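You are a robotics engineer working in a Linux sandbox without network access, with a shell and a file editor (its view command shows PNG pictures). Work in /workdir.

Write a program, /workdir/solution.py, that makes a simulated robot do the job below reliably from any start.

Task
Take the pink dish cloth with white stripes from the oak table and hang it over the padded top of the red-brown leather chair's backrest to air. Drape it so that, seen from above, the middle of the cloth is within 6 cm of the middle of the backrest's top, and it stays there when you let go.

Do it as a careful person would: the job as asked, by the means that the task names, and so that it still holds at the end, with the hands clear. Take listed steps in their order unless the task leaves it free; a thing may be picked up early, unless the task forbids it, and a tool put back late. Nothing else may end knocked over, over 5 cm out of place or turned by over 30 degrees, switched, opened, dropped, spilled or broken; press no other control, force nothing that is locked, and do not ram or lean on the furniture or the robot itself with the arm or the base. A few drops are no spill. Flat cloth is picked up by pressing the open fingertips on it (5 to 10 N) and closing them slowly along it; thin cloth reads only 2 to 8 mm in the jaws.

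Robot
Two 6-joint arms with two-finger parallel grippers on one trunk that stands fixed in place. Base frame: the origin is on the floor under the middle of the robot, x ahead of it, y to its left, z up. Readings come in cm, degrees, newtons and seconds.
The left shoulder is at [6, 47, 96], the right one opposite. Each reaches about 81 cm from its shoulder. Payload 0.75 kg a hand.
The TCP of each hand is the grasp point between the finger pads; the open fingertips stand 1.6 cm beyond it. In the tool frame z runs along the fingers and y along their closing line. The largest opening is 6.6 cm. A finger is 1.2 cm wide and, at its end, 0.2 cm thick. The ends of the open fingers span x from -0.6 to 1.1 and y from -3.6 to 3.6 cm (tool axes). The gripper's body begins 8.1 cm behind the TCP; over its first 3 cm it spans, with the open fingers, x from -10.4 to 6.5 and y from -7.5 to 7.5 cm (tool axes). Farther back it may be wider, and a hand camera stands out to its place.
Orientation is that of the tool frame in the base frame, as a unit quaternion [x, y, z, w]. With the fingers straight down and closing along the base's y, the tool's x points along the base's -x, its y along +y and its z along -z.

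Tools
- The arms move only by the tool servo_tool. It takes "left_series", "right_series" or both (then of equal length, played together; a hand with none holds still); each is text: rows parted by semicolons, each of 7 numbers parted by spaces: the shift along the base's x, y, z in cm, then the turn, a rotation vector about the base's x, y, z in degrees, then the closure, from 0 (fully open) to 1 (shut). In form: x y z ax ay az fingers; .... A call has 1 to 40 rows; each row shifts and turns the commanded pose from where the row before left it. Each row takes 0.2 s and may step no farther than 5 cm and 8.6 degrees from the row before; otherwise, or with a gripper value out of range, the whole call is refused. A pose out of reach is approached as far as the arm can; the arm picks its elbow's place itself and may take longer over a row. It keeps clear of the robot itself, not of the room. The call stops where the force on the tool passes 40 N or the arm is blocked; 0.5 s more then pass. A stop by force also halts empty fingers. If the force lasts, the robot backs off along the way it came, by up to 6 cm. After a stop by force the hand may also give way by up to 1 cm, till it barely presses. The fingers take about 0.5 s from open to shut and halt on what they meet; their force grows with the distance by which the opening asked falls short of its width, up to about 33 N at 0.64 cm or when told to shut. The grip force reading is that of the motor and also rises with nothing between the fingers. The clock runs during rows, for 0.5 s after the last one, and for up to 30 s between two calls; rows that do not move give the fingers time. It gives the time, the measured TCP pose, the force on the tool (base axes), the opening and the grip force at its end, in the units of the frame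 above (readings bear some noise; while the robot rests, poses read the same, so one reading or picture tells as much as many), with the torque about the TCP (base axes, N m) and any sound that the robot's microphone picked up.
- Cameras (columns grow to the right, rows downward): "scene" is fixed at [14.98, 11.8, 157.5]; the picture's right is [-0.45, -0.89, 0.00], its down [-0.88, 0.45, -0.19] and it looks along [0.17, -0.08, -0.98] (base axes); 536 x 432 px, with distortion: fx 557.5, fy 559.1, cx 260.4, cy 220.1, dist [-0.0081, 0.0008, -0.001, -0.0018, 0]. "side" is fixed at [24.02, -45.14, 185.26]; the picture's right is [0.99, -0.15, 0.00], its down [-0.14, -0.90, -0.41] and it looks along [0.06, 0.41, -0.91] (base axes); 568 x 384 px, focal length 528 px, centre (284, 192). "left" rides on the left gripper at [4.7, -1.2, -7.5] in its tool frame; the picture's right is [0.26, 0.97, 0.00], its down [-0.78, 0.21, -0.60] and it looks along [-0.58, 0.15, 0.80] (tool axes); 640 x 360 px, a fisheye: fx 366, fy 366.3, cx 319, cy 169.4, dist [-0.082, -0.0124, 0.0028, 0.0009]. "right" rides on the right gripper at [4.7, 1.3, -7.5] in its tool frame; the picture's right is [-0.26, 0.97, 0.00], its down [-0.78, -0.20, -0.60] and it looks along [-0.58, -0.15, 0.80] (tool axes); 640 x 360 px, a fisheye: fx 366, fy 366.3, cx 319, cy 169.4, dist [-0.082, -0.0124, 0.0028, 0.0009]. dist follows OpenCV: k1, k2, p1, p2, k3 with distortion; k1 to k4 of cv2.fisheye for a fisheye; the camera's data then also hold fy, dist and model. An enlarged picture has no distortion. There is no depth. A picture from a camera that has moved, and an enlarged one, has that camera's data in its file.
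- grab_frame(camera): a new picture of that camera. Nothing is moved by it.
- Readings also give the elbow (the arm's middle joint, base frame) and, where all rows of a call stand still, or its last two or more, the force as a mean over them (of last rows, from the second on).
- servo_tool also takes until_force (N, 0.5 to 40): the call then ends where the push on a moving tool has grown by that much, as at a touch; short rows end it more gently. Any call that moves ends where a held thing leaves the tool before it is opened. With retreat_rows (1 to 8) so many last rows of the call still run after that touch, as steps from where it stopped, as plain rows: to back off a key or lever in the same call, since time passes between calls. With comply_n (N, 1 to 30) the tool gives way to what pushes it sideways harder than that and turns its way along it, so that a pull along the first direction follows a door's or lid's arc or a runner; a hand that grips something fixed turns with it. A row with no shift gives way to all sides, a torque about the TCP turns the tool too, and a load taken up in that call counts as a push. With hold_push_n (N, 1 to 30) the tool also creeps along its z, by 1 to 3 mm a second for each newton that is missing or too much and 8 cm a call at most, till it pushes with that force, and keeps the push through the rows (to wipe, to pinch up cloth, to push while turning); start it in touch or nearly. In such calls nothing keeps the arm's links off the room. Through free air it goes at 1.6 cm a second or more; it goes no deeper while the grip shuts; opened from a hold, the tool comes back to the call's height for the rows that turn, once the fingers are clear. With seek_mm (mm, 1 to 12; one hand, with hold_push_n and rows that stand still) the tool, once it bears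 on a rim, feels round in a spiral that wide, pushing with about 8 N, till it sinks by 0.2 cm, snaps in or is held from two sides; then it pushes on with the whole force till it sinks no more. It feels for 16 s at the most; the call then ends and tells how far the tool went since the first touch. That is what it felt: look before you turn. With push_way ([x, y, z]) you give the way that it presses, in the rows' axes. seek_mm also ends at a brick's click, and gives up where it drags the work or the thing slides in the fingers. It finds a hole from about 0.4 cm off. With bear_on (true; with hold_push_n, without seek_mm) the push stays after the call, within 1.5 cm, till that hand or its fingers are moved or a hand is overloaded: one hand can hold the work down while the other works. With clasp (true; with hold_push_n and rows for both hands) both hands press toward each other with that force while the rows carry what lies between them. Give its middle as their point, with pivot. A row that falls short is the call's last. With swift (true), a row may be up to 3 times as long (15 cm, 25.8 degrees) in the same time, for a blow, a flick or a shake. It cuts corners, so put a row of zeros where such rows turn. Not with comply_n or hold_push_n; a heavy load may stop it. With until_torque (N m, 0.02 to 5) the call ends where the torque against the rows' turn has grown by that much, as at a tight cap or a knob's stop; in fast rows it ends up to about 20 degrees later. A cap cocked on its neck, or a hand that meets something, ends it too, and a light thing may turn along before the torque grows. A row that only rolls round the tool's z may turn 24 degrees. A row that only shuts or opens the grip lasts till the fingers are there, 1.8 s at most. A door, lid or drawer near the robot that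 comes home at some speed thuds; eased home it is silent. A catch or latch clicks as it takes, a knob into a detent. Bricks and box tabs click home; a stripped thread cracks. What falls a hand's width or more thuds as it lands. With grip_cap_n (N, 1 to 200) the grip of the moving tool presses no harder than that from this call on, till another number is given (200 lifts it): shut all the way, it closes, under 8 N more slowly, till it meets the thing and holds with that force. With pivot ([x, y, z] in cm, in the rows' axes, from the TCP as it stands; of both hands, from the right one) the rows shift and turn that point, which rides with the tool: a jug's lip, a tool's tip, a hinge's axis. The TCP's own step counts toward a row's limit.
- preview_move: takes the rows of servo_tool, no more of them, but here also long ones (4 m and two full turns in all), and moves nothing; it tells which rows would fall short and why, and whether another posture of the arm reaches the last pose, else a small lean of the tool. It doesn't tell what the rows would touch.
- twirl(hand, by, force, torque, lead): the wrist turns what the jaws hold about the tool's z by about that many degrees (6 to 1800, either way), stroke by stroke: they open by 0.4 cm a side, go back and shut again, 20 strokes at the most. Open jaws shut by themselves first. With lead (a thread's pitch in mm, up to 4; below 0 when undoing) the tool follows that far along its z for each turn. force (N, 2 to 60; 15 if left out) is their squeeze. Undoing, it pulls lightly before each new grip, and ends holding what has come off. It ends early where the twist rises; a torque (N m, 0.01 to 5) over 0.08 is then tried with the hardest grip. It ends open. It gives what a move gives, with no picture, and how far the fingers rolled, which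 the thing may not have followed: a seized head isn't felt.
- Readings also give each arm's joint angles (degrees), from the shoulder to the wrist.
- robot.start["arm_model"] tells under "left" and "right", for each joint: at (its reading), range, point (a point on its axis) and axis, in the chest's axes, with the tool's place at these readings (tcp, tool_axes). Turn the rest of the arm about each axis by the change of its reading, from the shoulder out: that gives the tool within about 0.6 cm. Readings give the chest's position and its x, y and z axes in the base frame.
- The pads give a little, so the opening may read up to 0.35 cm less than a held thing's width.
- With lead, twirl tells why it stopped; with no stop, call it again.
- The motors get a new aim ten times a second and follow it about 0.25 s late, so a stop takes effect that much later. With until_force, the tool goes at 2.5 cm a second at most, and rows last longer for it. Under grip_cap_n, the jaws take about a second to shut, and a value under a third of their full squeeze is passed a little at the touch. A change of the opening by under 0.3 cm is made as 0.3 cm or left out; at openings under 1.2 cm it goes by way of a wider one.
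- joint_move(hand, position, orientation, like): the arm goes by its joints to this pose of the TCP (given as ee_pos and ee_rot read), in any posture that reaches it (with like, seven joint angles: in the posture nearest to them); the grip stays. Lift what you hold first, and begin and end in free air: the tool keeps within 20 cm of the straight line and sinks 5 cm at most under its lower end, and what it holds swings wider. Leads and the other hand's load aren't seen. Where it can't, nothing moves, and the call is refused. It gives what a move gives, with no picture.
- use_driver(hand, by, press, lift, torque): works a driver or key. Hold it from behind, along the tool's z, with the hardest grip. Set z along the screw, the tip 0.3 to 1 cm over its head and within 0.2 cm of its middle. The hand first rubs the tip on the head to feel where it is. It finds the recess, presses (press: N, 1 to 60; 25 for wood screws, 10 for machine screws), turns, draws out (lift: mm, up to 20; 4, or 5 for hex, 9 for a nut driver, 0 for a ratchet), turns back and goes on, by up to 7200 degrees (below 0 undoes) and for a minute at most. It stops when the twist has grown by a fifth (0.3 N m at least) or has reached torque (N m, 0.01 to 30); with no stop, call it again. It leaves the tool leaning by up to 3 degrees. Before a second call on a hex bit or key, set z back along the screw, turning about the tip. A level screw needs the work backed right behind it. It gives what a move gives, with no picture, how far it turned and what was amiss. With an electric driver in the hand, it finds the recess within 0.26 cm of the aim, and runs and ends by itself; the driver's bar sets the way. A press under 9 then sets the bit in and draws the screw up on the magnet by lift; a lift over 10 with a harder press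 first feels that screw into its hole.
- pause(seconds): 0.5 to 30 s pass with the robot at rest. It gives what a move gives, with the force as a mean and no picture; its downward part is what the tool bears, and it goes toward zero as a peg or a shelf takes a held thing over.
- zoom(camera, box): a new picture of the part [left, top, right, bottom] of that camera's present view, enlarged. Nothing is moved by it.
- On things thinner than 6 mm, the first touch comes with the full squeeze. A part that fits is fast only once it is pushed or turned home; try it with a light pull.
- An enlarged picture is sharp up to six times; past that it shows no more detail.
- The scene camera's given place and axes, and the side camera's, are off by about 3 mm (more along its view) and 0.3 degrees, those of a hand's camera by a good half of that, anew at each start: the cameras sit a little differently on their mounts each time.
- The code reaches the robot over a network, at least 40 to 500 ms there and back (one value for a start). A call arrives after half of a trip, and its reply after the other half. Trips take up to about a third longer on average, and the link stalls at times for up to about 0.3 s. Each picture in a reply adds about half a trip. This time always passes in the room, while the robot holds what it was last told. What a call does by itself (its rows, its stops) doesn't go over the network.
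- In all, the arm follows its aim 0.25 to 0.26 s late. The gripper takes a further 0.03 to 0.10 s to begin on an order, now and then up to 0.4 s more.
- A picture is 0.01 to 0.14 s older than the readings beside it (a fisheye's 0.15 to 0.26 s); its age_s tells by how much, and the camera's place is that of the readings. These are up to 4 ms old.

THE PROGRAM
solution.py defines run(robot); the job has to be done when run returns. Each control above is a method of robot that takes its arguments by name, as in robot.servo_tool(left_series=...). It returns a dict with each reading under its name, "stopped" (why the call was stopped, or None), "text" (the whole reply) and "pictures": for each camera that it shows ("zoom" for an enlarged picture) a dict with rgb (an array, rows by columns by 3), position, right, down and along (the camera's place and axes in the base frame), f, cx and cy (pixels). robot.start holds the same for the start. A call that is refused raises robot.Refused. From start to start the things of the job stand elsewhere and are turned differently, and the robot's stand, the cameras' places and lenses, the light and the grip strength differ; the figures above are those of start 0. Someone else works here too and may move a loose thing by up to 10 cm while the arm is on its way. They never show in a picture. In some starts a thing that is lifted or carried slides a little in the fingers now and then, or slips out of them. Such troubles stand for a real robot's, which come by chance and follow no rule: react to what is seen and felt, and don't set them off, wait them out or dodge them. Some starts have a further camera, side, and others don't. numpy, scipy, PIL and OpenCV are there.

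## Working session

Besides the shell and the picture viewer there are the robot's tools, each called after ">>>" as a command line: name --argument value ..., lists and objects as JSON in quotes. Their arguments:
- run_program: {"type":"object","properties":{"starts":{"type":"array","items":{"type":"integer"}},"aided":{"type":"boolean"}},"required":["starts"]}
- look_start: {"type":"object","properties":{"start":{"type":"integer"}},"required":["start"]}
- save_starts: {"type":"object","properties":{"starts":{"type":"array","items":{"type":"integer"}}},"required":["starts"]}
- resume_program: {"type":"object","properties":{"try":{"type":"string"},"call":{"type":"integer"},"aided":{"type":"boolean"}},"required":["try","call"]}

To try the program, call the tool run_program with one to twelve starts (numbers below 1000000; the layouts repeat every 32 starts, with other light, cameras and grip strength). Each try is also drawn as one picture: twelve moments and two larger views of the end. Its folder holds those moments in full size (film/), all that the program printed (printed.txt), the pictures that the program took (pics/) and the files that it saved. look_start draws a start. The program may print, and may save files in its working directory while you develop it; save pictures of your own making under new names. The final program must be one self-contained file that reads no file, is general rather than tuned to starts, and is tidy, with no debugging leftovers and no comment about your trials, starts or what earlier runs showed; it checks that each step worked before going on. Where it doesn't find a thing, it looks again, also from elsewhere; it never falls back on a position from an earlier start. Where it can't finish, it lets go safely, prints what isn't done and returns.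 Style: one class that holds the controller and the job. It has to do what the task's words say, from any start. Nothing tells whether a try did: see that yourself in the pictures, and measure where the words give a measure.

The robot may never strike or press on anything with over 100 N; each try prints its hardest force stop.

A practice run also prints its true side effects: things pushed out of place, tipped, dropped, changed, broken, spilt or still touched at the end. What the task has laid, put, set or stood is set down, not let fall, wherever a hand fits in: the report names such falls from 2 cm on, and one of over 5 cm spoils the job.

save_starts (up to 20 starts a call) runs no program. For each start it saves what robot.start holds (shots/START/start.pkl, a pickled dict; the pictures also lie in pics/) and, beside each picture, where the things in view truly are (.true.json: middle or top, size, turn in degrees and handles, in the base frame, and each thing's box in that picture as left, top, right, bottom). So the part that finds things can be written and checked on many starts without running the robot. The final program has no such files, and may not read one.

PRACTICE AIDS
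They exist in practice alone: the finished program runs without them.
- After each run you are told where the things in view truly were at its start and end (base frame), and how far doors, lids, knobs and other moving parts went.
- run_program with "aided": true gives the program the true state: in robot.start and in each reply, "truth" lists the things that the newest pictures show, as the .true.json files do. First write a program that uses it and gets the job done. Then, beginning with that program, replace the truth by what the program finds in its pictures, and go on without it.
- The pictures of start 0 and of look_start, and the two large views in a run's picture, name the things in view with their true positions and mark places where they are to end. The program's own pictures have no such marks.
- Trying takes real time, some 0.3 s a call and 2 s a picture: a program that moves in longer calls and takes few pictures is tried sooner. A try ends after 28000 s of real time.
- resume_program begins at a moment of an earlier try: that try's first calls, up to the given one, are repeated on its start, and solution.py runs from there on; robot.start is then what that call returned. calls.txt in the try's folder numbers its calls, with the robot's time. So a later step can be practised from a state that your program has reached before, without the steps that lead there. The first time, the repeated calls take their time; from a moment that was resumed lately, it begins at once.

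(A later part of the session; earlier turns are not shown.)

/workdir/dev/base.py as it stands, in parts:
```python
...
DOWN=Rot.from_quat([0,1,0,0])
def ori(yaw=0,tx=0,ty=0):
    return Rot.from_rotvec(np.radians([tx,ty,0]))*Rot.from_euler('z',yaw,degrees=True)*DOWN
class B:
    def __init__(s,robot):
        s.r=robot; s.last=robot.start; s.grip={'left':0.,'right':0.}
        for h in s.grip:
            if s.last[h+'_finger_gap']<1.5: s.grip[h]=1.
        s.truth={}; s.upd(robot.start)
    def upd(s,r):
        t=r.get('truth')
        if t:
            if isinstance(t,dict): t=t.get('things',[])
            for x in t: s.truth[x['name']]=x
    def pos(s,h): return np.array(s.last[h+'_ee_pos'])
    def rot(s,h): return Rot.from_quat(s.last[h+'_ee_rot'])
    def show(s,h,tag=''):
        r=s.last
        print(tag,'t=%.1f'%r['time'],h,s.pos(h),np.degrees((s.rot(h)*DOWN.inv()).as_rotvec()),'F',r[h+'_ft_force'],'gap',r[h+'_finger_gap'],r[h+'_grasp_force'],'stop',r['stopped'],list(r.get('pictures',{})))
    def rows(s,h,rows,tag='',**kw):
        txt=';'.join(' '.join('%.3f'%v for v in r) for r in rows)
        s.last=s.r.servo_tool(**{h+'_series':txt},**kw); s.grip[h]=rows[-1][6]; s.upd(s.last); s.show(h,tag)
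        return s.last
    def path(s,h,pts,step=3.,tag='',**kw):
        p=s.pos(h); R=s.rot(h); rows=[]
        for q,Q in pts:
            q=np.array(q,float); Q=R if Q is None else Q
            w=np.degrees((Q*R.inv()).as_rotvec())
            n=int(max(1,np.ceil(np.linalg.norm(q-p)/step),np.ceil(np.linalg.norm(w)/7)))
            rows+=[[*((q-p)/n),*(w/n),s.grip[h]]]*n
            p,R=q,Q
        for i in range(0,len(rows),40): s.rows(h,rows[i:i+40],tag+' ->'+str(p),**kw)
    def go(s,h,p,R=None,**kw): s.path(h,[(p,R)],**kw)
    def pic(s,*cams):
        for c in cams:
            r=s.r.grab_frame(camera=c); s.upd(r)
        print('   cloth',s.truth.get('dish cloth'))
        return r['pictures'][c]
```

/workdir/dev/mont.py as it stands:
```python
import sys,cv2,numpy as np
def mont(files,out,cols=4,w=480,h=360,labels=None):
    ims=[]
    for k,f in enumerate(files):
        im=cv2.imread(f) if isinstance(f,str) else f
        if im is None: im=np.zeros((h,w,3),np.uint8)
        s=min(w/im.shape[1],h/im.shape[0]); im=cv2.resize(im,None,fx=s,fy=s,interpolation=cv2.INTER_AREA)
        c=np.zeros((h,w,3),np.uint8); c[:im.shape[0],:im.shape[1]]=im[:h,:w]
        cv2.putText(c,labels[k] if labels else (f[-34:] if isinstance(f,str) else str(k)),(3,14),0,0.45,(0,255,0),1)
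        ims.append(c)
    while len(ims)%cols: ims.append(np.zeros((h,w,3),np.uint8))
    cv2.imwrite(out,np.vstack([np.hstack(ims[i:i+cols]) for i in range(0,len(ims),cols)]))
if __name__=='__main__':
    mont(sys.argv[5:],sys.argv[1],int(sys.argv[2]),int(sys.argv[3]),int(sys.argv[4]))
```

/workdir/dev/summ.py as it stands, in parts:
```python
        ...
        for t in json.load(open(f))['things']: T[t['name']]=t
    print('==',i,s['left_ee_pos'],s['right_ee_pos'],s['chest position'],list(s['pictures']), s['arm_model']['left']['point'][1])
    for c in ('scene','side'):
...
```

View /workdir/dev/m.png

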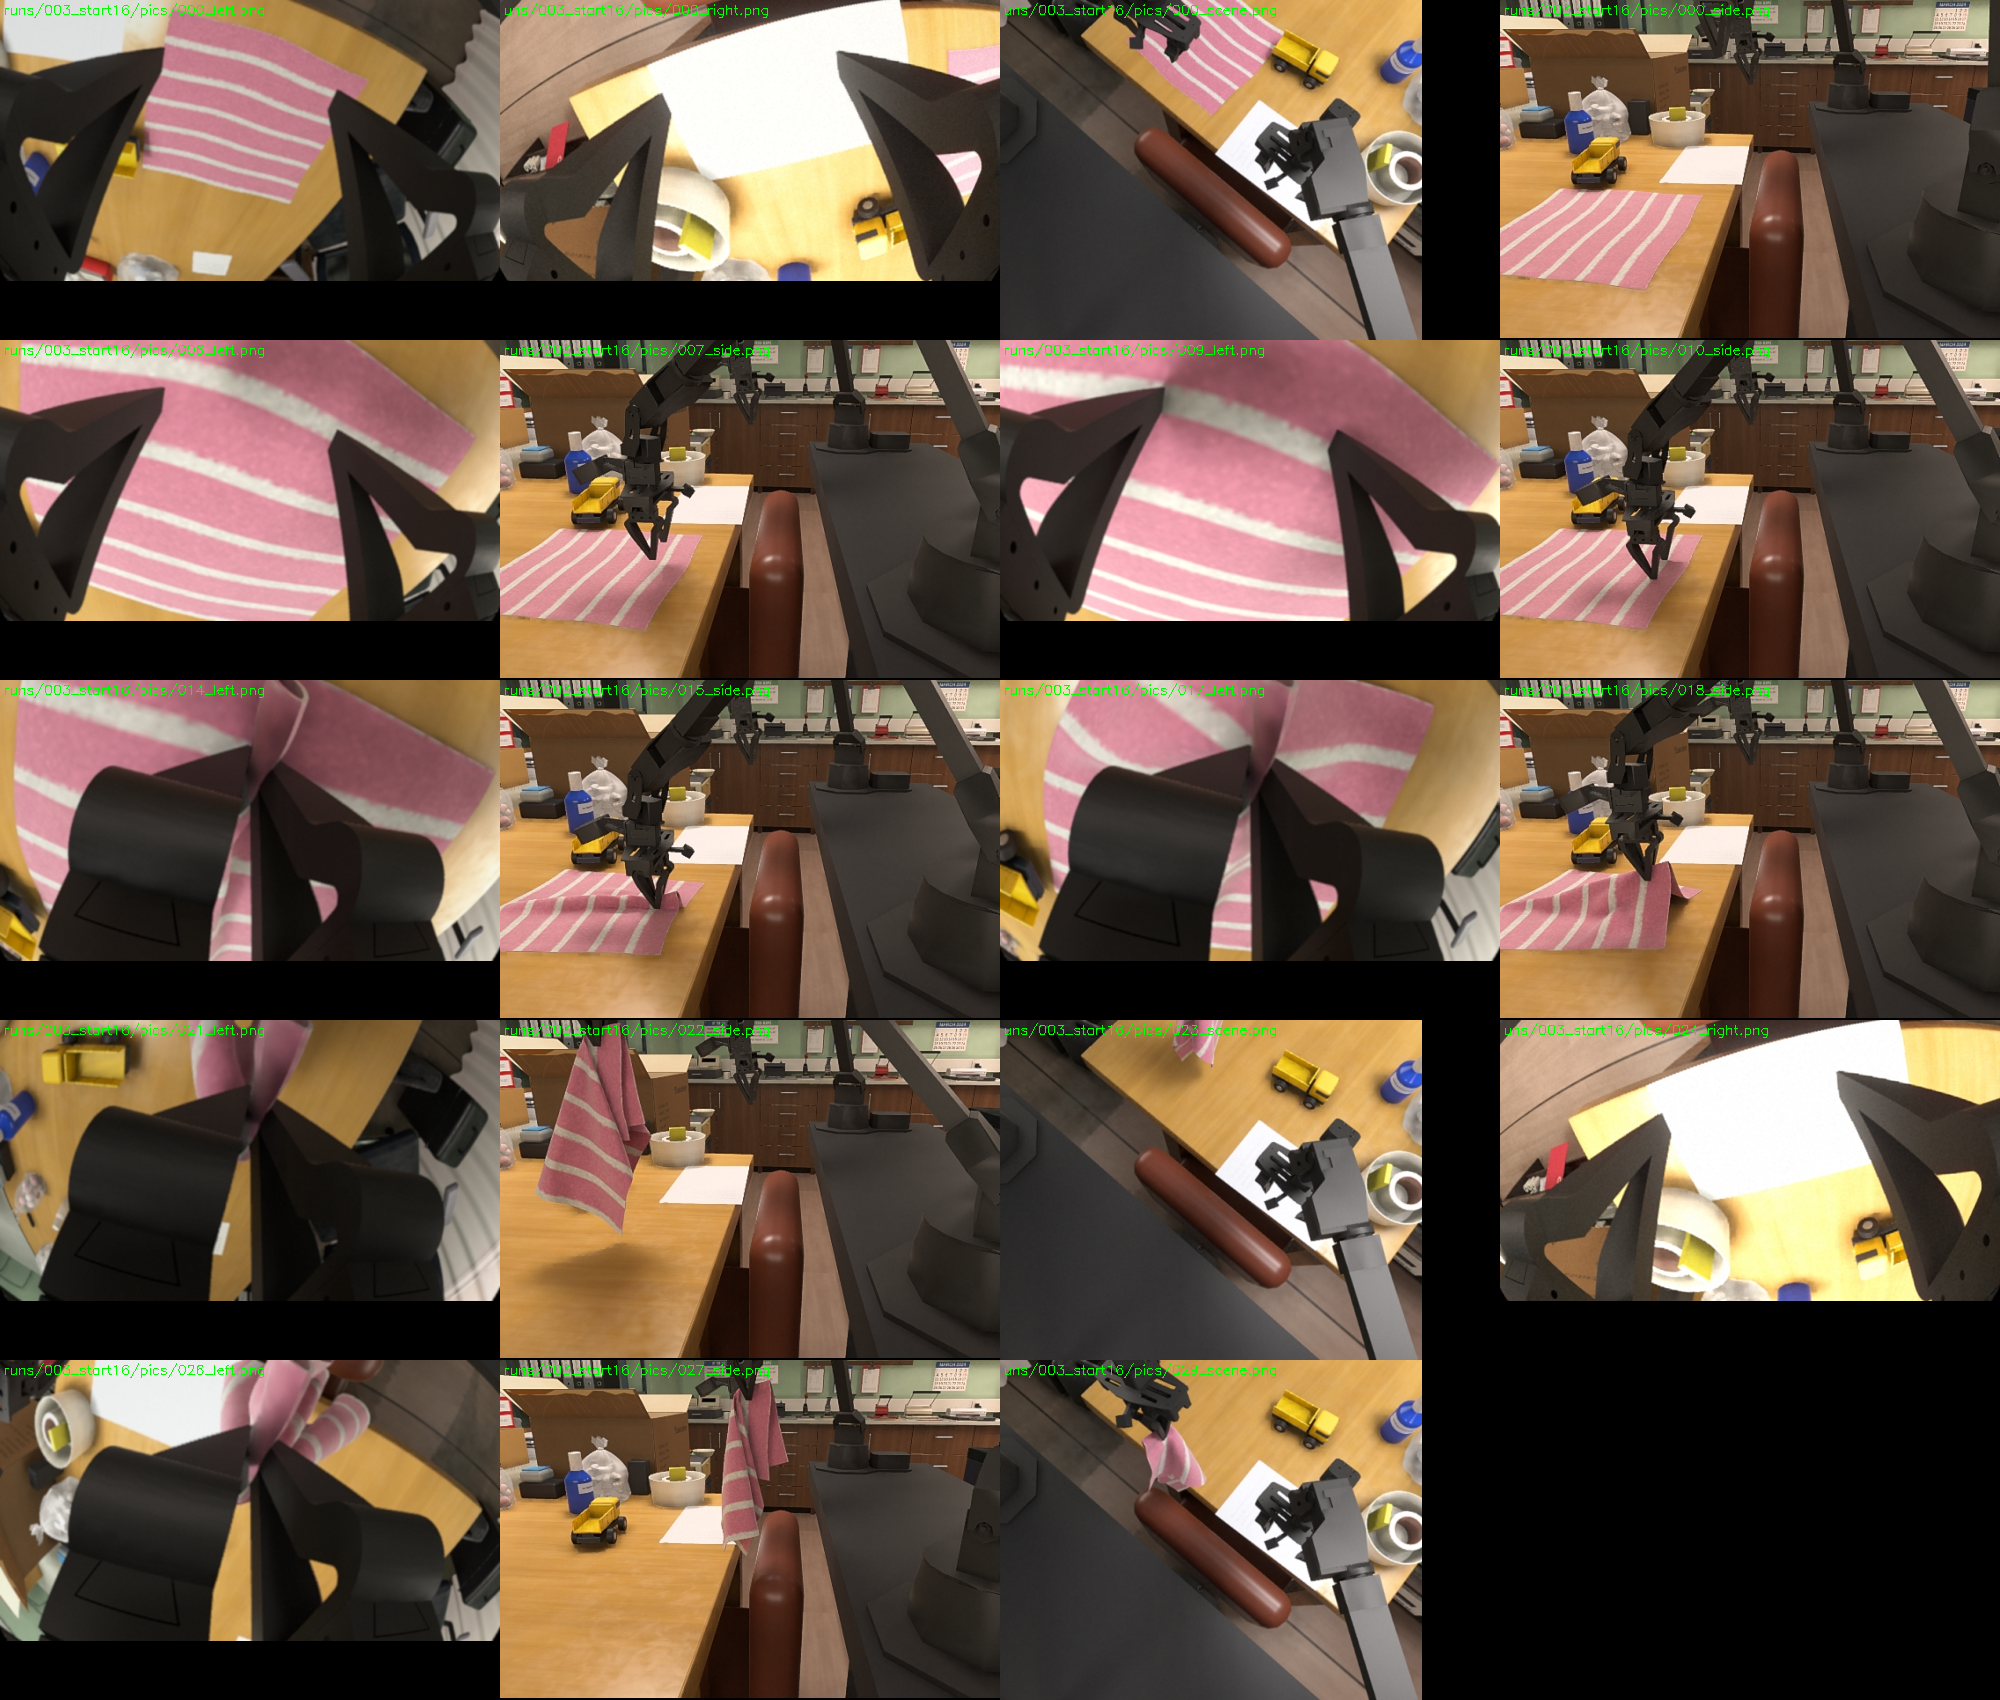

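View /workdir/runs/003_start16/film.png

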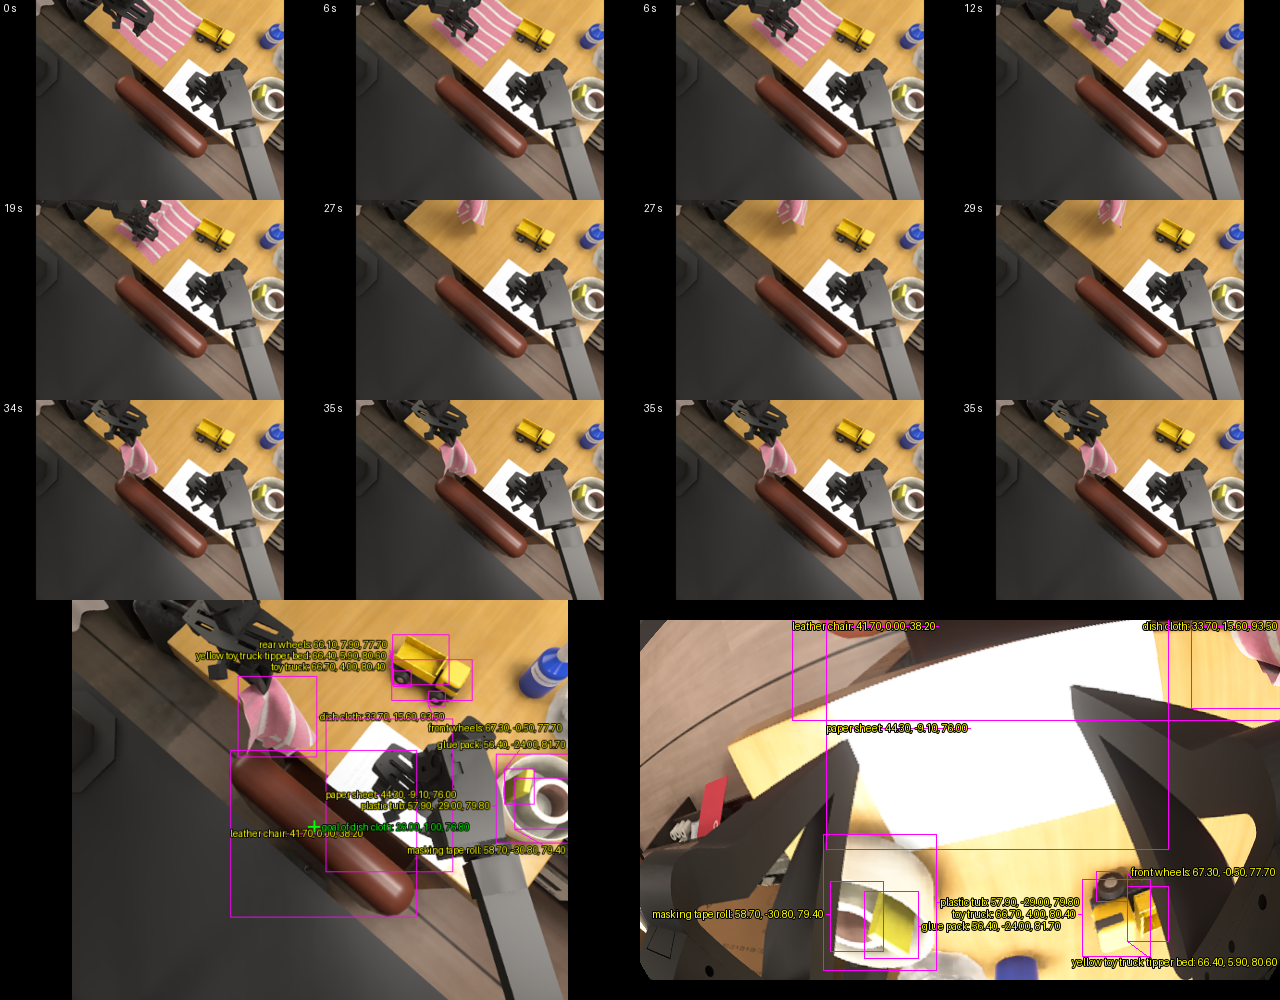

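```bash
cd /workdir; cat > dev/cam.py <<'E'
import numpy as np, cv2, json, pickle
def project(pic,P):
    P=np.asarray(P,float); d=P-pic['position']
    x,y,z=d@pic['right'],d@pic['down'],d@pic['along']
    k=pic.get('dist'); m=pic.get('model')
    if m=='fisheye':
        r=np.hypot(x,y)+1e-9; t=np.arctan2(r,z); td=t*(1+k[0]*t**2+k[1]*t**4+k[2]*t**6+k[3]*t**8)
        u,v=x/r*td,y/r*td
    else:
        z=np.maximum(z,1e-3); u,v=x/z,y/z
        if k is not None:
            r2=np.minimum(u*u+v*v,3); s=1+k[0]*r2+k[1]*r2**2+k[4]*r2**3
            u,v=u*s+2*k[2]*u*v+k[3]*(r2+2*u*u),v*s+k[2]*(r2+2*v*v)+2*k[3]*u*v
    return np.stack([pic['f']*u+pic['cx'],pic.get('fy',pic['f'])*v+pic['cy']],-1)
def load(f):
    p=json.load(open(f[:-4]+'.json')); p={k:(np.array(v) if isinstance(v,list) else v) for k,v in p.items()}
    p['rgb']=cv2.imread(f)[...,::-1].copy(); return p
def top(pic,z,xr=(0,90),yr=(-45,65),res=0.2):
    X,Y=np.meshgrid(np.arange(xr[1],xr[0],-res),np.arange(yr[1],yr[0],-res),indexing='ij')
    uv=project(pic,np.stack([X,Y,X*0+z],-1)).astype(np.float32)
    im=cv2.remap(pic['rgb'],uv[...,0],uv[...,1],cv2.INTER_LINEAR)[...,::-1].copy()
    for x in range(xr[0],xr[1],5):
        r=int((xr[1]-x)/res); im[r-1:r,::4]=(0,255,255); cv2.putText(im,str(x),(0,r),0,.35,(0,255,255))
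    for y in range(yr[0],yr[1],5):
        c=int((yr[1]-y)/res); im[::4,c-1:c]=(0,255,255); cv2.putText(im,str(y),(c-8,im.shape[0]-3),0,.3,(0,255,255))
    return im
E
cd dev; python3 -c "
from cam import *; from mont import mont
p=load('../shots/6/pics/000_scene.png'); q=load('../shots/19/pics/000_scene.png')
mont([top(p,73,(10,45),(-30,30),.08),top(p,76,(10,45),(-30,30),.08),top(q,73,(10,45),(-30,30),.08),top(q,82,(10,45),(-30,30),.08)],'m.png',2,750,440)
"; cd ..
cat > dev/e2.py <<'E'
def run(robot):
    b=B(robot); h='left'
    g=np.array([26,0,76.5])
    b.go('right',[34,-30,100])
    b.go(h,[42,22,109],ori(-90,-20),step=2)
    b.pic('side')
    b.go(h,[27,g[1],108],ori(-90,-30),step=2)
    b.pic('side','scene')
    b.go(h,[19.5,g[1],108],ori(-90,-30),step=1.5)
    b.pic('side')
    b.go(h,[19.5,g[1],90],ori(-90,-10),step=1.5)
    b.pic('side')
    b.path(h,[([26,g[1],88],ori(-90)),([32,g[1],82],ori(-90)),([32.3,g[1],76],ori(-90))],step=1)
    b.pic('side','scene')
    b.rows(h,[[0,0,0,0,0,0,.7]]*2)
    b.go(h,b.pos(h)+[0,0,15],step=1.5)
    b.go(h,[35,30,100])
    b.pic('side','scene')
E
sed -i "s/print('   cloth',s.truth.get('dish cloth'))/t=s.truth.get('dish cloth',{}); print('   cloth',t.get('centre'),t.get('own_corners'),t.get('lies_open'))/; s/,list(r.get('pictures',{})))/)/" dev/base.py
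cat dev/base.py dev/e2.py > solution.py
```

```text
(no output)
```

View /workdir/dev/m.png

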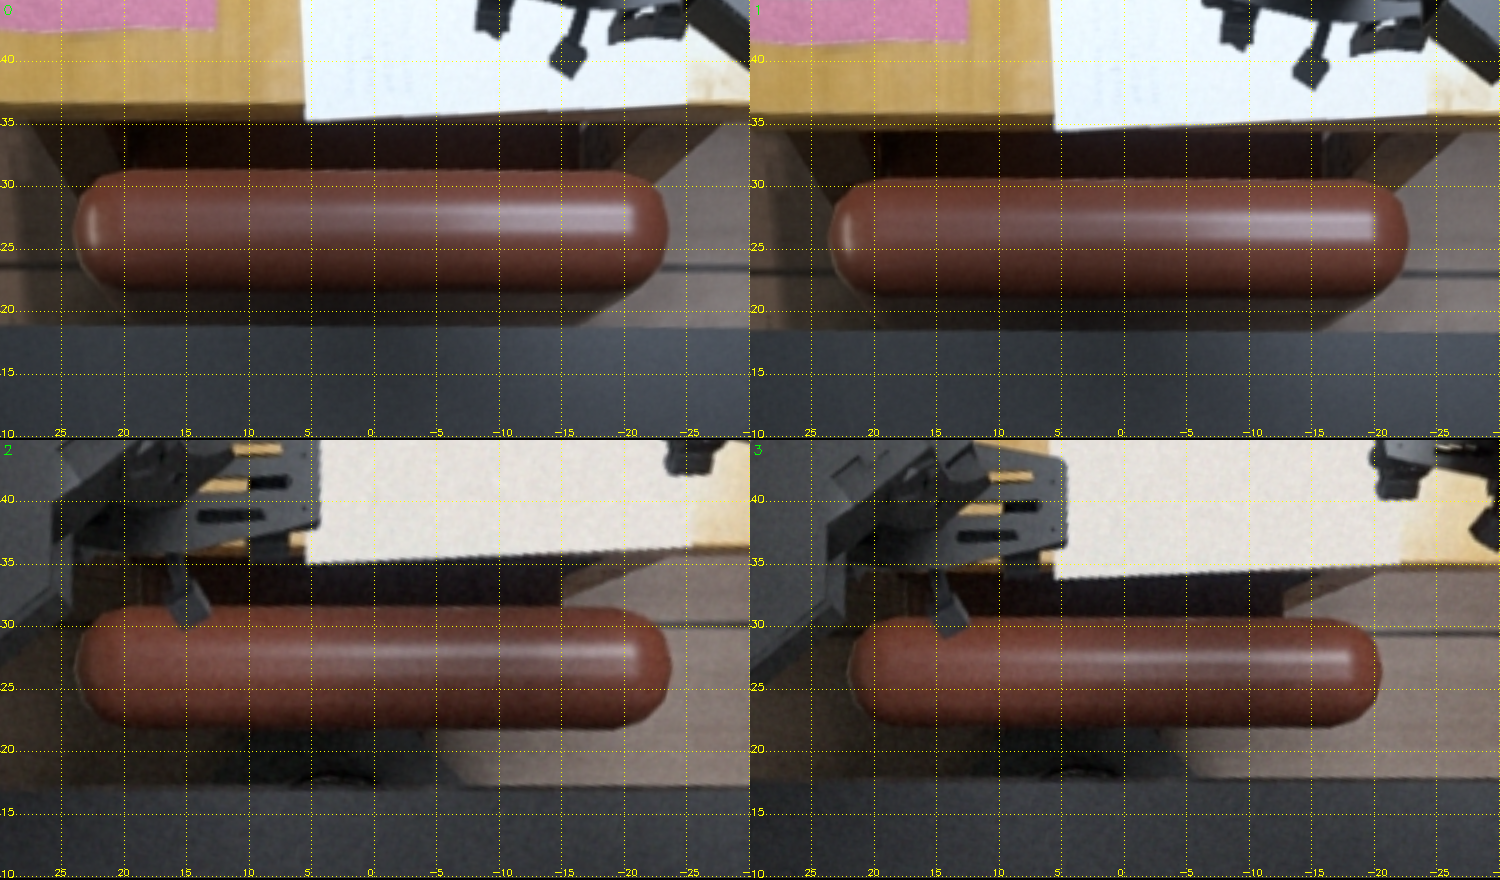

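>>> resume_program --try "003_start16" --call 16 --aided true

```text
start 16: the program ran to its end; ended at 62 s after 18 calls; force stops 0; side effects: dish cloth on the floor; picture: runs/004_start16/film.png
truly, at the start (base frame, cm): dish cloth middle [56.9, 26.9, 76.1], its own corners [[72.8, 42.4, 76.1], [42.5, 42.7, 76.1], [41.7, 12.3, 76.1], [71.9, 12.0, 76.1]], 100% lying open; leather chair middle [41.7, 0.0, 38.2], turned 90.0 degrees; paper sheet middle [44.3, -9.1, 76.0], its own corners [[36.0, -24.3, 76.0], [54.0, -23.5, 76.0], [52.7, 6.1, 76.0], [34.7, 5.3, 76.0]], 100% lying open; glue pack middle [56.4, -24.0, 81.7], turned -65.0 degrees; plastic tub middle [57.9, -29.0, 79.8], turned -90.0 degrees; masking tape roll middle [58.7, -30.8, 79.4], turned -90.0 degrees; toy truck middle [66.7, 4.0, 80.4], turned -82.0 degrees; front wheels middle [67.3, -0.5, 77.7], turned to -0.0 degrees (shut 0.0, open 360.0); yellow toy truck tipper bed middle [66.4, 5.9, 80.6], turned to -0.0 degrees (shut 0.0, open 55.0); rear wheels middle [66.1, 7.9, 77.7], turned to -0.0 degrees (shut 0.0, open 360.0)
truly, at the end (base frame, cm): dish cloth middle [18.6, 1.2, 6.4], its own corners [[22.3, 12.0, 1.4], [18.7, 5.2, 5.8], [17.7, 6.4, 6.1], [21.2, 4.0, 4.7]], 16% lying open; leather chair middle [41.8, 0.0, 38.2], turned 90.0 degrees; glue pack middle [56.4, -24.0, 81.7], turned -65.0 degrees; masking tape roll middle [58.7, -30.8, 79.4], turned -90.0 degrees; plastic tub middle [57.9, -29.0, 79.8], turned -90.0 degrees; paper sheet middle [44.7, -8.9, 76.0], its own corners [[36.0, -23.9, 76.0], [54.0, -23.5, 76.0], [53.3, 6.1, 76.5], [35.3, 5.8, 76.0]], 100% lying open; small speaker middle [72.0, -35.8, 81.5], turned -90.0 degrees;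 yellow toy truck tipper bed middle [66.4, 5.9, 80.6], turned to -0.0 degrees (shut 0.0, open 55.0); rear wheels middle [66.1, 7.9, 77.7], turned to -0.0 degrees (shut 0.0, open 360.0)
truly, parts that move: front wheels turns from 0 (shut) to 360 (open) degrees: -0 at the start, -0 to -0 on the way, -0 at the end; yellow toy truck tipper bed turns from 0 (shut) to 55 (open) degrees: -0 at the start, -0 to -0 on the way, -0 at the end; rear wheels turns from 0 (shut) to 360 (open) degrees: -0 at the start, -0 to -0 on the way, -0 at the end
 ->[ 34. -30. 100.] t=29.5 right [ 34.1  -29.54 100.02] [-0.23  0.69  0.11] F [12.7, 8.3, 1.2] gap 6.6 0.1 stop None
 ->[ 42.  22. 109.] t=33.2 left [ 42.5   22.07 107.92] [-17.07 -12.99 -87.76] F [20.9, -8.2, 8.2] gap 0.2 32.4 stop None
   cloth [42.6, 20.6, 94.5] [[46.6, 23.6, 78.5], [42.3, 22.5, 92.5], [42.9, 24.9, 94.3], [39.0, 23.7, 79.9]] 0.12
 ->[ 27.   0. 108.] t=37.6 left [ 26.26   0.39 108.87] [-22.53 -24.72 -88.47] F [-9.1, 17.1, -7.8] gap 0.2 33.3 stop None
   cloth [26.1, -1.7, 95.7] [[30.0, 1.0, 79.7], [26.0, -0.1, 93.7], [27.0, 2.2, 95.2], [22.6, 1.3, 81.1]] 0.12
 ->[ 19.5   0.  108. ] t=40.9 left [ 19.83  -0.88 106.96] [-22.33 -22.85 -87.93] F [7.4, -19.5, 5.2] gap 0.2 32.9 stop None
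   cloth [19.9, -2.9, 93.7] [[24.4, -0.6, 77.7], [19.8, -1.3, 91.7], [20.7, 1.0, 93.2], [17.7, 0.2, 79.1]] 0.12
 ->[19.5  0.  90. ] t=44.9 left [19.24  0.58 92.  ] [ -9.31  -9.69 -89.88] F [0.8, -3.1, 6.7] gap 0.2 33.3 stop None
   cloth [19.7, -0.2, 79.6] [[23.6, 0.1, 77.6], [19.1, 2.5, 76.6], [19.9, 4.5, 78.5], [18.5, -0.5, 63.7]] 0.15
 ->[32.3  0.  76. ] t=51.4 left [32.96 -0.22 77.07] [ -0.25  -1.78 -89.51] F [4.6, 2.4, 9.0] gap 0.17 33.0 stop None
   cloth [25.1, -0.2, 75.8] [[27.2, -5.7, 76.6], [22.3, 2.5, 77.4], [24.3, 4.6, 77.5], [19.5, 1.4, 65.1]] 0.18
 t=54.4 left [33.78  0.35 76.36] [  0.38  -1.53 -89.35] F [10.0, -3.4, 9.0] gap 1.82 0.0 stop None
 ->[33.78  0.35 91.36] t=57.3 left [32.08  0.45 87.75] [  1.02   3.31 -90.14] F [-1.8, 3.0, -9.5] gap 1.98 0.2 stop None
 ->[ 35.  30. 100.] t=60.5 left [ 35.37  29.05 101.98] [ -0.38   1.27 -90.16] F [14.1, -9.2, 2.9] gap 1.98 0.1 stop None
   cloth [18.6, 1.2, 6.4] [[22.3, 12.0, 1.4], [18.7, 5.2, 5.8], [17.7, 6.4, 6.1], [21.2, 4.0, 4.7]] 0.16
```

```bash
cd /workdir; R=runs/004_start16; python3 dev/mont.py dev/m.png 4 480 330 $(ls $R/pics/*.png | grep -v '/000_' | tail -8)
```

```text
(no output)
```

View /workdir/dev/m.png

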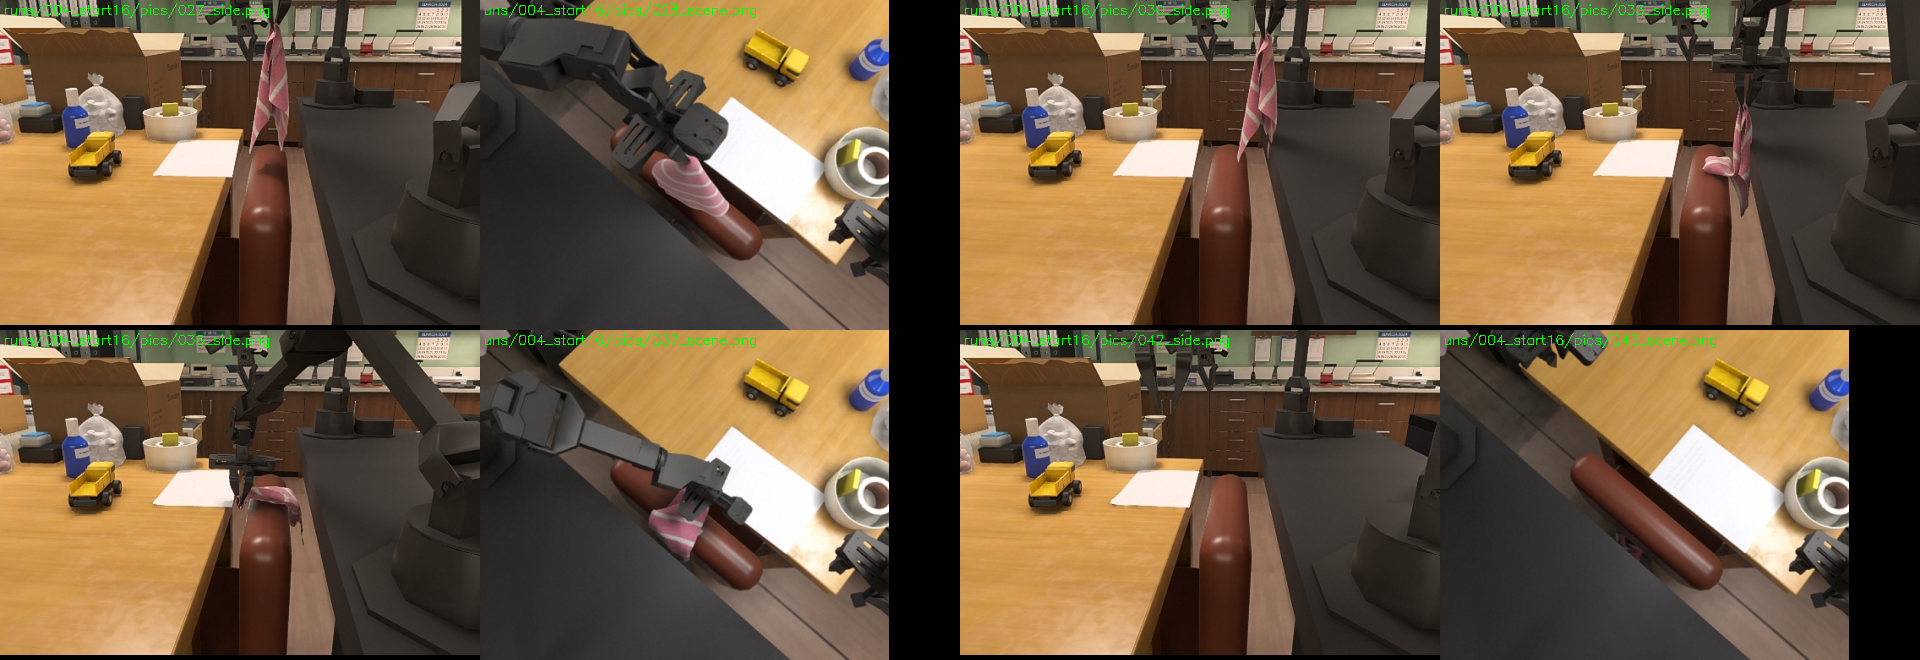

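```bash
cd /workdir; python3 - <<'E'
s=open('dev/base.py').read()
s=s.replace("s.truth={}; s.upd(robot.start)","s.truth={}; s.upd(robot.start); s.cmd={}; s.sync('left'); s.sync('right')\n    def sync(s,h): s.cmd[h]=(s.pos(h),s.rot(h))")
s=s.replace("s.show(h,tag)\n        return s.last","""s.show(h,tag)
        p,R=s.cmd[h]
        for r in rows: p=p+r[:3]; R=Rot.from_rotvec(np.radians(r[3:6]))*R
        s.cmd[h]=(p,R)
        if s.last['stopped'] or 'hold_push_n' in kw: s.sync(h)
        return s.last""")
s=s.replace("p=s.pos(h); R=s.rot(h); rows=[]","p,R=s.cmd[h]; rows=[]")
s=s.replace("np.degrees((s.rot(h)*DOWN.inv()).as_rotvec())","s.rot(h).as_matrix()[:,2]")
open('dev/base.py','w').write(s)
E
cat > dev/e3.py <<'E'
def run(robot):
    b=B(robot); h='left'
    g=np.array([26.4,0,76.5])
    b.go('right',[34,-35,100])
    b.go(h,[42,22,109],ori(-90,-20),step=2)
    b.go(h,[g[0],-6,109],ori(-90,-40),step=2)
    b.pic('side','scene')
    b.go(h,[g[0],-6,103],ori(-90,-35),step=1)
    b.pic('side')
    b.go(h,[g[0],-5,97],ori(-90,-30),step=1)
    b.pic('side')
    b.go(h,[g[0],2,92],ori(-90,-20),step=1)
    b.pic('side','scene')
    b.go(h,[g[0],9,86],ori(-90,-10),step=1)
    b.pic('side')
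    b.go(h,[g[0],13,80],ori(-90,0),step=1)
    b.pic('side','scene','left')
    b.rows(h,[[0,0,0,0,0,0,k] for k in (.8,.6,.4,.2,0)])
    b.go(h,b.pos(h)+[0,0,15],step=1.5)
    b.go(h,[27,30,100])
    b.pic('side','scene')
E
cat dev/base.py dev/e3.py > solution.py
cat > dev/last.sh <<'E'
#!/bin/bash
# last.sh N [cols w h] : montage of the last N pictures of the newest run
R=${R:-$(ls -d /workdir/runs/* | tail -1)}
python3 /workdir/dev/mont.py /workdir/dev/m.png ${2:-4} ${3:-450} ${4:-310} $(ls $R/pics/*.png | tail -$1)
E
chmod +x dev/last.sh
```

```text
(no output)
```

>>> resume_program --try "003_start16" --call 16 --aided true

```text
start 16: the program ran to its end; ended at 67 s after 23 calls; force stops 0; side effects: none; picture: runs/005_start16/film.png
truly, at the start (base frame, cm): dish cloth middle [56.9, 26.9, 76.1], its own corners [[72.8, 42.4, 76.1], [42.5, 42.7, 76.1], [41.7, 12.3, 76.1], [71.9, 12.0, 76.1]], 100% lying open; leather chair middle [41.7, 0.0, 38.2], turned 90.0 degrees; paper sheet middle [44.3, -9.1, 76.0], its own corners [[36.0, -24.3, 76.0], [54.0, -23.5, 76.0], [52.7, 6.1, 76.0], [34.7, 5.3, 76.0]], 100% lying open; glue pack middle [56.4, -24.0, 81.7], turned -65.0 degrees; plastic tub middle [57.9, -29.0, 79.8], turned -90.0 degrees; masking tape roll middle [58.7, -30.8, 79.4], turned -90.0 degrees; toy truck middle [66.7, 4.0, 80.4], turned -82.0 degrees; front wheels middle [67.3, -0.5, 77.7], turned to -0.0 degrees (shut 0.0, open 360.0); yellow toy truck tipper bed middle [66.4, 5.9, 80.6], turned to -0.0 degrees (shut 0.0, open 55.0); rear wheels middle [66.1, 7.9, 77.7], turned to -0.0 degrees (shut 0.0, open 360.0)
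truly, at the end (base frame, cm): dish cloth middle [27.9, 2.7, 75.7], its own corners [[31.8, -6.7, 61.9], [32.7, 3.6, 75.9], [30.2, 6.4, 76.6], [22.2, -3.8, 76.6]], 34% lying open; leather chair middle [41.7, 0.0, 38.2], turned 90.0 degrees; glue pack middle [56.4, -24.0, 81.7], turned -65.0 degrees; masking tape roll middle [58.7, -30.8, 79.4], turned -90.0 degrees; plastic tub middle [57.9, -29.0, 79.8], turned -90.0 degrees; paper sheet middle [44.3, -9.1, 76.0], its own corners [[36.0, -24.3, 76.0], [54.0, -23.5, 76.0], [52.7, 6.1, 76.0], [34.7, 5.3, 76.0]], 100% lying open; small speaker middle [72.0, -35.8, 81.5], turned -90.0 degrees
truly, parts that move: front wheels turns from 0 (shut) to 360 (open) degrees: -0 at the start, -0 to -0 on the way, -0 at the end; yellow toy truck tipper bed turns from 0 (shut) to 55 (open) degrees: -0 at the start, -0 to -0 on the way, -0 at the end; rear wheels turns from 0 (shut) to 360 (open) degrees: -0 at the start, -0 to -0 on the way, -0 at the end
 ->[ 34. -35. 100.] t=29.9 right [ 34.17 -34.65 100.13] [-0.01 -0.   -1.  ] F [13.3, 6.4, 1.4] gap 6.6 0.1 stop None
 ->[ 42.  22. 109.] t=33.7 left [ 42.46  22.03 107.91] [-0.04 -0.33 -0.94] F [20.9, -8.3, 8.4] gap 0.2 32.4 stop None
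 ->[ 26.4  -6.  109. ] t=38.0 left [ 26.13  -5.68 108.7 ] [-0.02 -0.63 -0.77] F [-9.5, 19.2, -7.5] gap 0.2 33.3 stop None
   cloth [26.0, -8.3, 95.7] [[29.4, -5.7, 79.7], [25.6, -6.9, 93.8], [26.1, -4.5, 95.1], [21.5, -6.6, 81.2]] 0.12
 ->[ 26.4  -6.  103. ] t=41.6 left [ 26.26  -5.87 103.43] [-0.01 -0.58 -0.81] F [2.4, -3.4, 7.1] gap 0.2 32.9 stop None
   cloth [26.6, -7.9, 90.3] [[29.7, -5.1, 76.8], [26.5, -6.9, 88.2], [26.7, -4.5, 89.6], [21.9, -6.3, 76.6]] 0.14
 ->[26.4 -5.  97. ] t=44.6 left [26.29 -4.92 97.41] [-0.01 -0.51 -0.86] F [2.2, -3.4, 6.7] gap 0.2 33.3 stop None
   cloth [26.8, -7.2, 84.5] [[31.8, -6.5, 69.1], [27.2, -6.4, 82.1], [27.1, -3.8, 83.4], [21.7, -6.4, 76.6]] 0.17
 ->[26.4  2.  92. ] t=48.1 left [26.02  2.15 90.45] [-0.03 -0.32 -0.95] F [9.7, -18.0, -2.5] gap 0.2 33.0 stop None
   cloth [26.7, -3.6, 79.6] [[31.8, -10.4, 65.6], [29.2, 1.2, 76.6], [25.8, 5.7, 76.9], [21.7, -6.5, 76.6]] 0.26
 ->[26.4  9.  86. ] t=52.3 left [25.78  9.37 84.85] [-0.03 -0.16 -0.99] F [8.7, -16.0, -4.9] gap 0.2 32.6 stop None
   cloth [27.4, 0.2, 77.1] [[31.8, -8.4, 63.2], [32.3, 2.5, 76.5], [30.0, 6.1, 76.6], [21.6, -5.9, 76.6]] 0.33
 ->[26.4 13.  80. ] t=55.5 left [26.08 12.92 80.52] [-0.02 -0.02 -1.  ] F [1.7, -4.9, 6.6] gap 0.2 33.1 stop None
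   cloth [27.9, 2.6, 75.8] [[31.8, -6.7, 62.0], [32.7, 3.6, 75.9], [30.2, 6.4, 76.6], [22.2, -3.9, 76.6]] 0.33
 t=59.8 left [26.19 13.14 80.28] [-0.01 -0.01 -1.  ] F [2.6, -4.3, 4.8] gap 6.6 0.1 stop None
 ->[26.19 13.14 95.28] t=62.9 left [25.8  13.48 93.92] [-0.04  0.03 -1.  ] F [-0.2, 0.1, -10.5] gap 6.6 0.0 stop None
 ->[ 27.  30. 100.] t=65.1 left [26.94 29.73 99.79] [-0.03 -0.   -1.  ] F [10.8, -9.5, 1.4] gap 6.6 0.0 stop None
   cloth [27.9, 2.7, 75.7] [[31.8, -6.7, 61.9], [32.7, 3.6, 75.9], [30.2, 6.4, 76.6], [22.2, -3.8, 76.6]] 0.34
```

```bash
cd /workdir; dev/last.sh 12
```

```text
(no output)
```

View /workdir/dev/m.png

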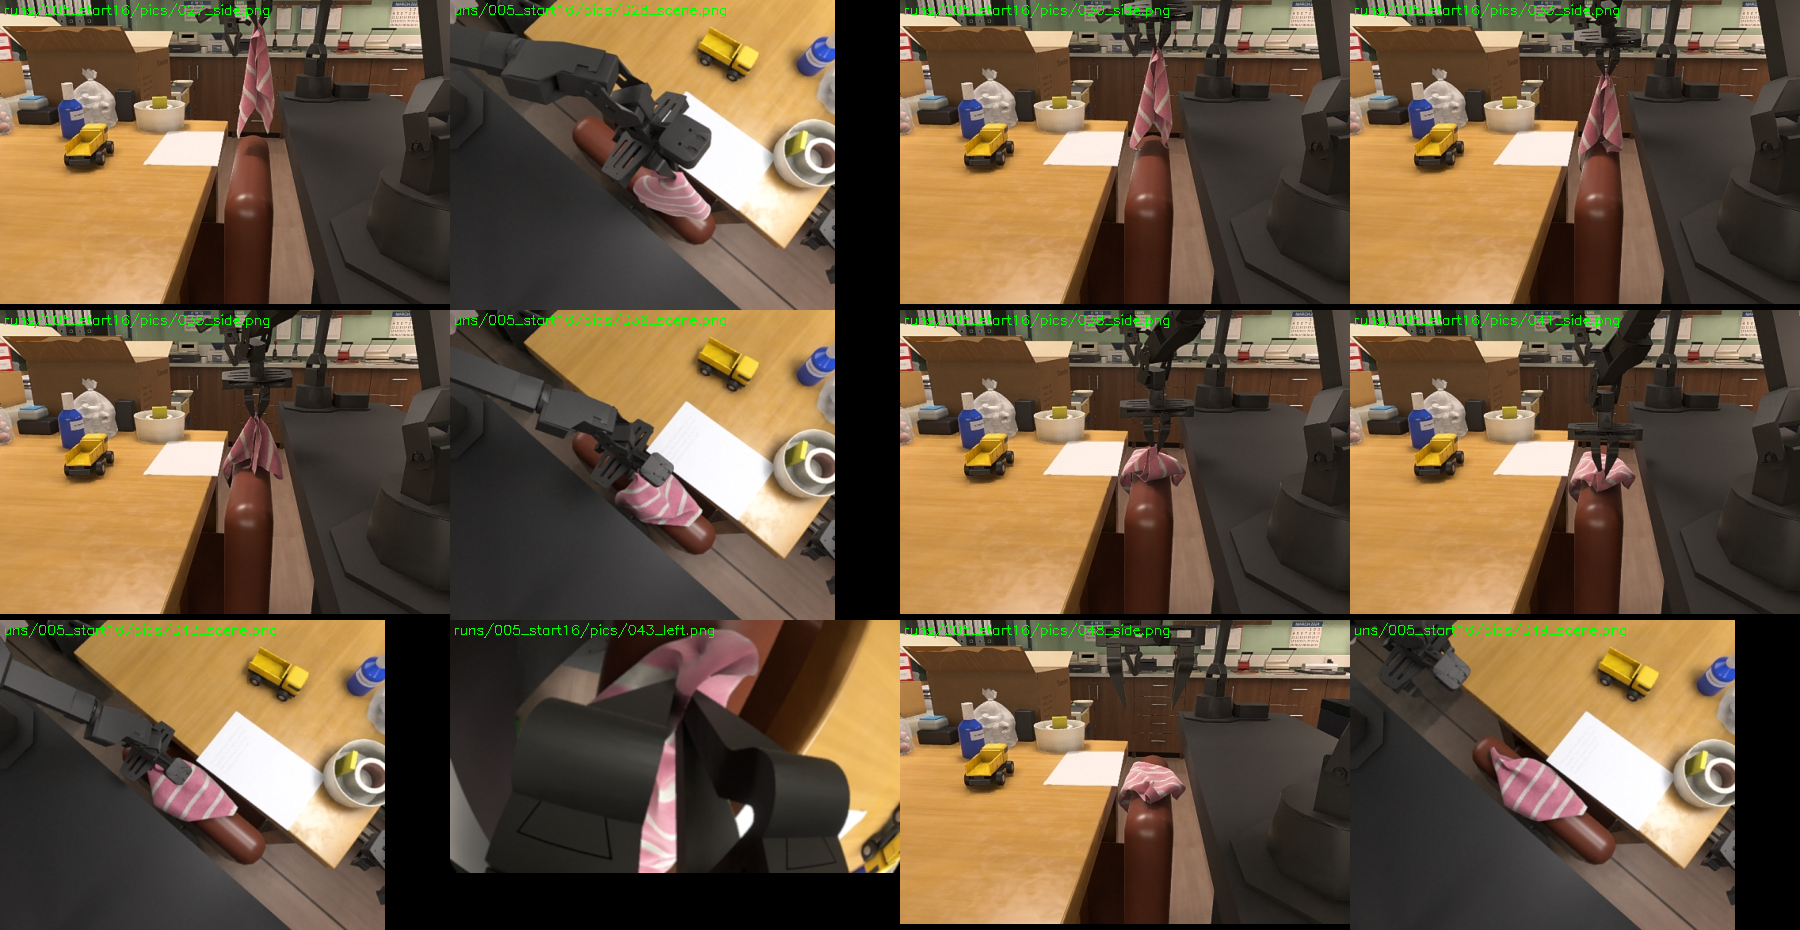

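```bash
cd /workdir; cat >> dev/base.py <<'E'
    def two(s,pts,step=2.,tag='',grip=None,**kw):
        H=('left','right'); rows={h:[] for h in H}
        for pt in pts:
            d={}
            for h,(q,Q) in zip(H,pt):
                p,R=s.cmd[h]; q=p if q is None else np.array(q,float); Q=R if Q is None else Q
                d[h]=(q-p,np.degrees((Q*R.inv()).as_rotvec())); s.cmd[h]=(q,Q)
            n=int(max(1,*[np.ceil(np.linalg.norm(d[h][0])/step) for h in H],*[np.ceil(np.linalg.norm(d[h][1])/7) for h in H]))
            for h in H:
                if grip is not None: s.grip[h]=grip
                rows[h]+=[[*(d[h][0]/n),*(d[h][1]/n),s.grip[h]]]*n
        for i in range(0,len(rows['left']),40):
            s.last=s.r.servo_tool(**{h+'_series':';'.join(' '.join('%.3f'%v for v in r) for r in rows[h][i:i+40]) for h in H},**kw)
            for h in H: s.show(h,tag+' ->'+str(s.cmd[h][0]))
    def pinch(s,h,tip,R):
        tcp=np.array(tip,float)-1.6*R.as_matrix()[:,2]
        s.go(h,tcp+[0,0,10],R); s.go(h,tcp+[0,0,3],R,step=1.5)
        s.rows(h,[[0,0,-0.4,0,0,0,0]]*15,'touch',until_force=5)
        s.pic(h)
        s.rows(h,[[0,0,0,0,0,0,0]]*4+[[0,0,0,0,0,0,k/12] for k in range(1,13)]+[[0,0,0,0,0,0,1]]*2,'pinch',hold_push_n=6,push_way=[0,0,-1])
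E
cat > dev/e4.py <<'E'
def rad(yaw,tilt,sg):
    return Rot.from_euler('z',yaw,degrees=True)*Rot.from_euler('y',-tilt,degrees=True)*DOWN
def run(robot):
    b=B(robot)
    g=np.array([26.7,0,76.5])
    b.go('left',[44,39,95],rad(-90,0,1))
    b.go('right',[42,5,95],rad(60,45,1))
    b.pinch('right',[46,15.2,76],rad(60,46,1))
    b.pic('side')
    b.pinch('left',[46.8,39.8,76],rad(-90,0,1))
    b.pic('side')
    L=lambda t:rad(-90,t,1); R=lambda t:rad(90,t,1)
    b.two([[([44,36,86],None),([44,12,86],None)]],step=1.5)
    b.pic('side')
    b.two([[([40,34,102],None),([40,10,102],rad(75,55,1))]],step=1.5)
    b.pic('side')
    b.two([[([38,12,104],L(20)),([38,-12,104],R(20))],[([g[0],12,104],L(20)),([g[0],-12,104],R(20))]],step=1.5)
    b.pic('side','scene')
    def both(x,z,**k): b.two([[([x,12,z],None),([x,-12,z],None)]],step=1,**k)
    both(19.5,103); b.pic('side')
    both(19.8,89); b.pic('side')
    both(27,84); both(33.5,81); b.pic('side','scene')
E
cat dev/base.py dev/e4.py > solution.py
```

```text
(no output)
```

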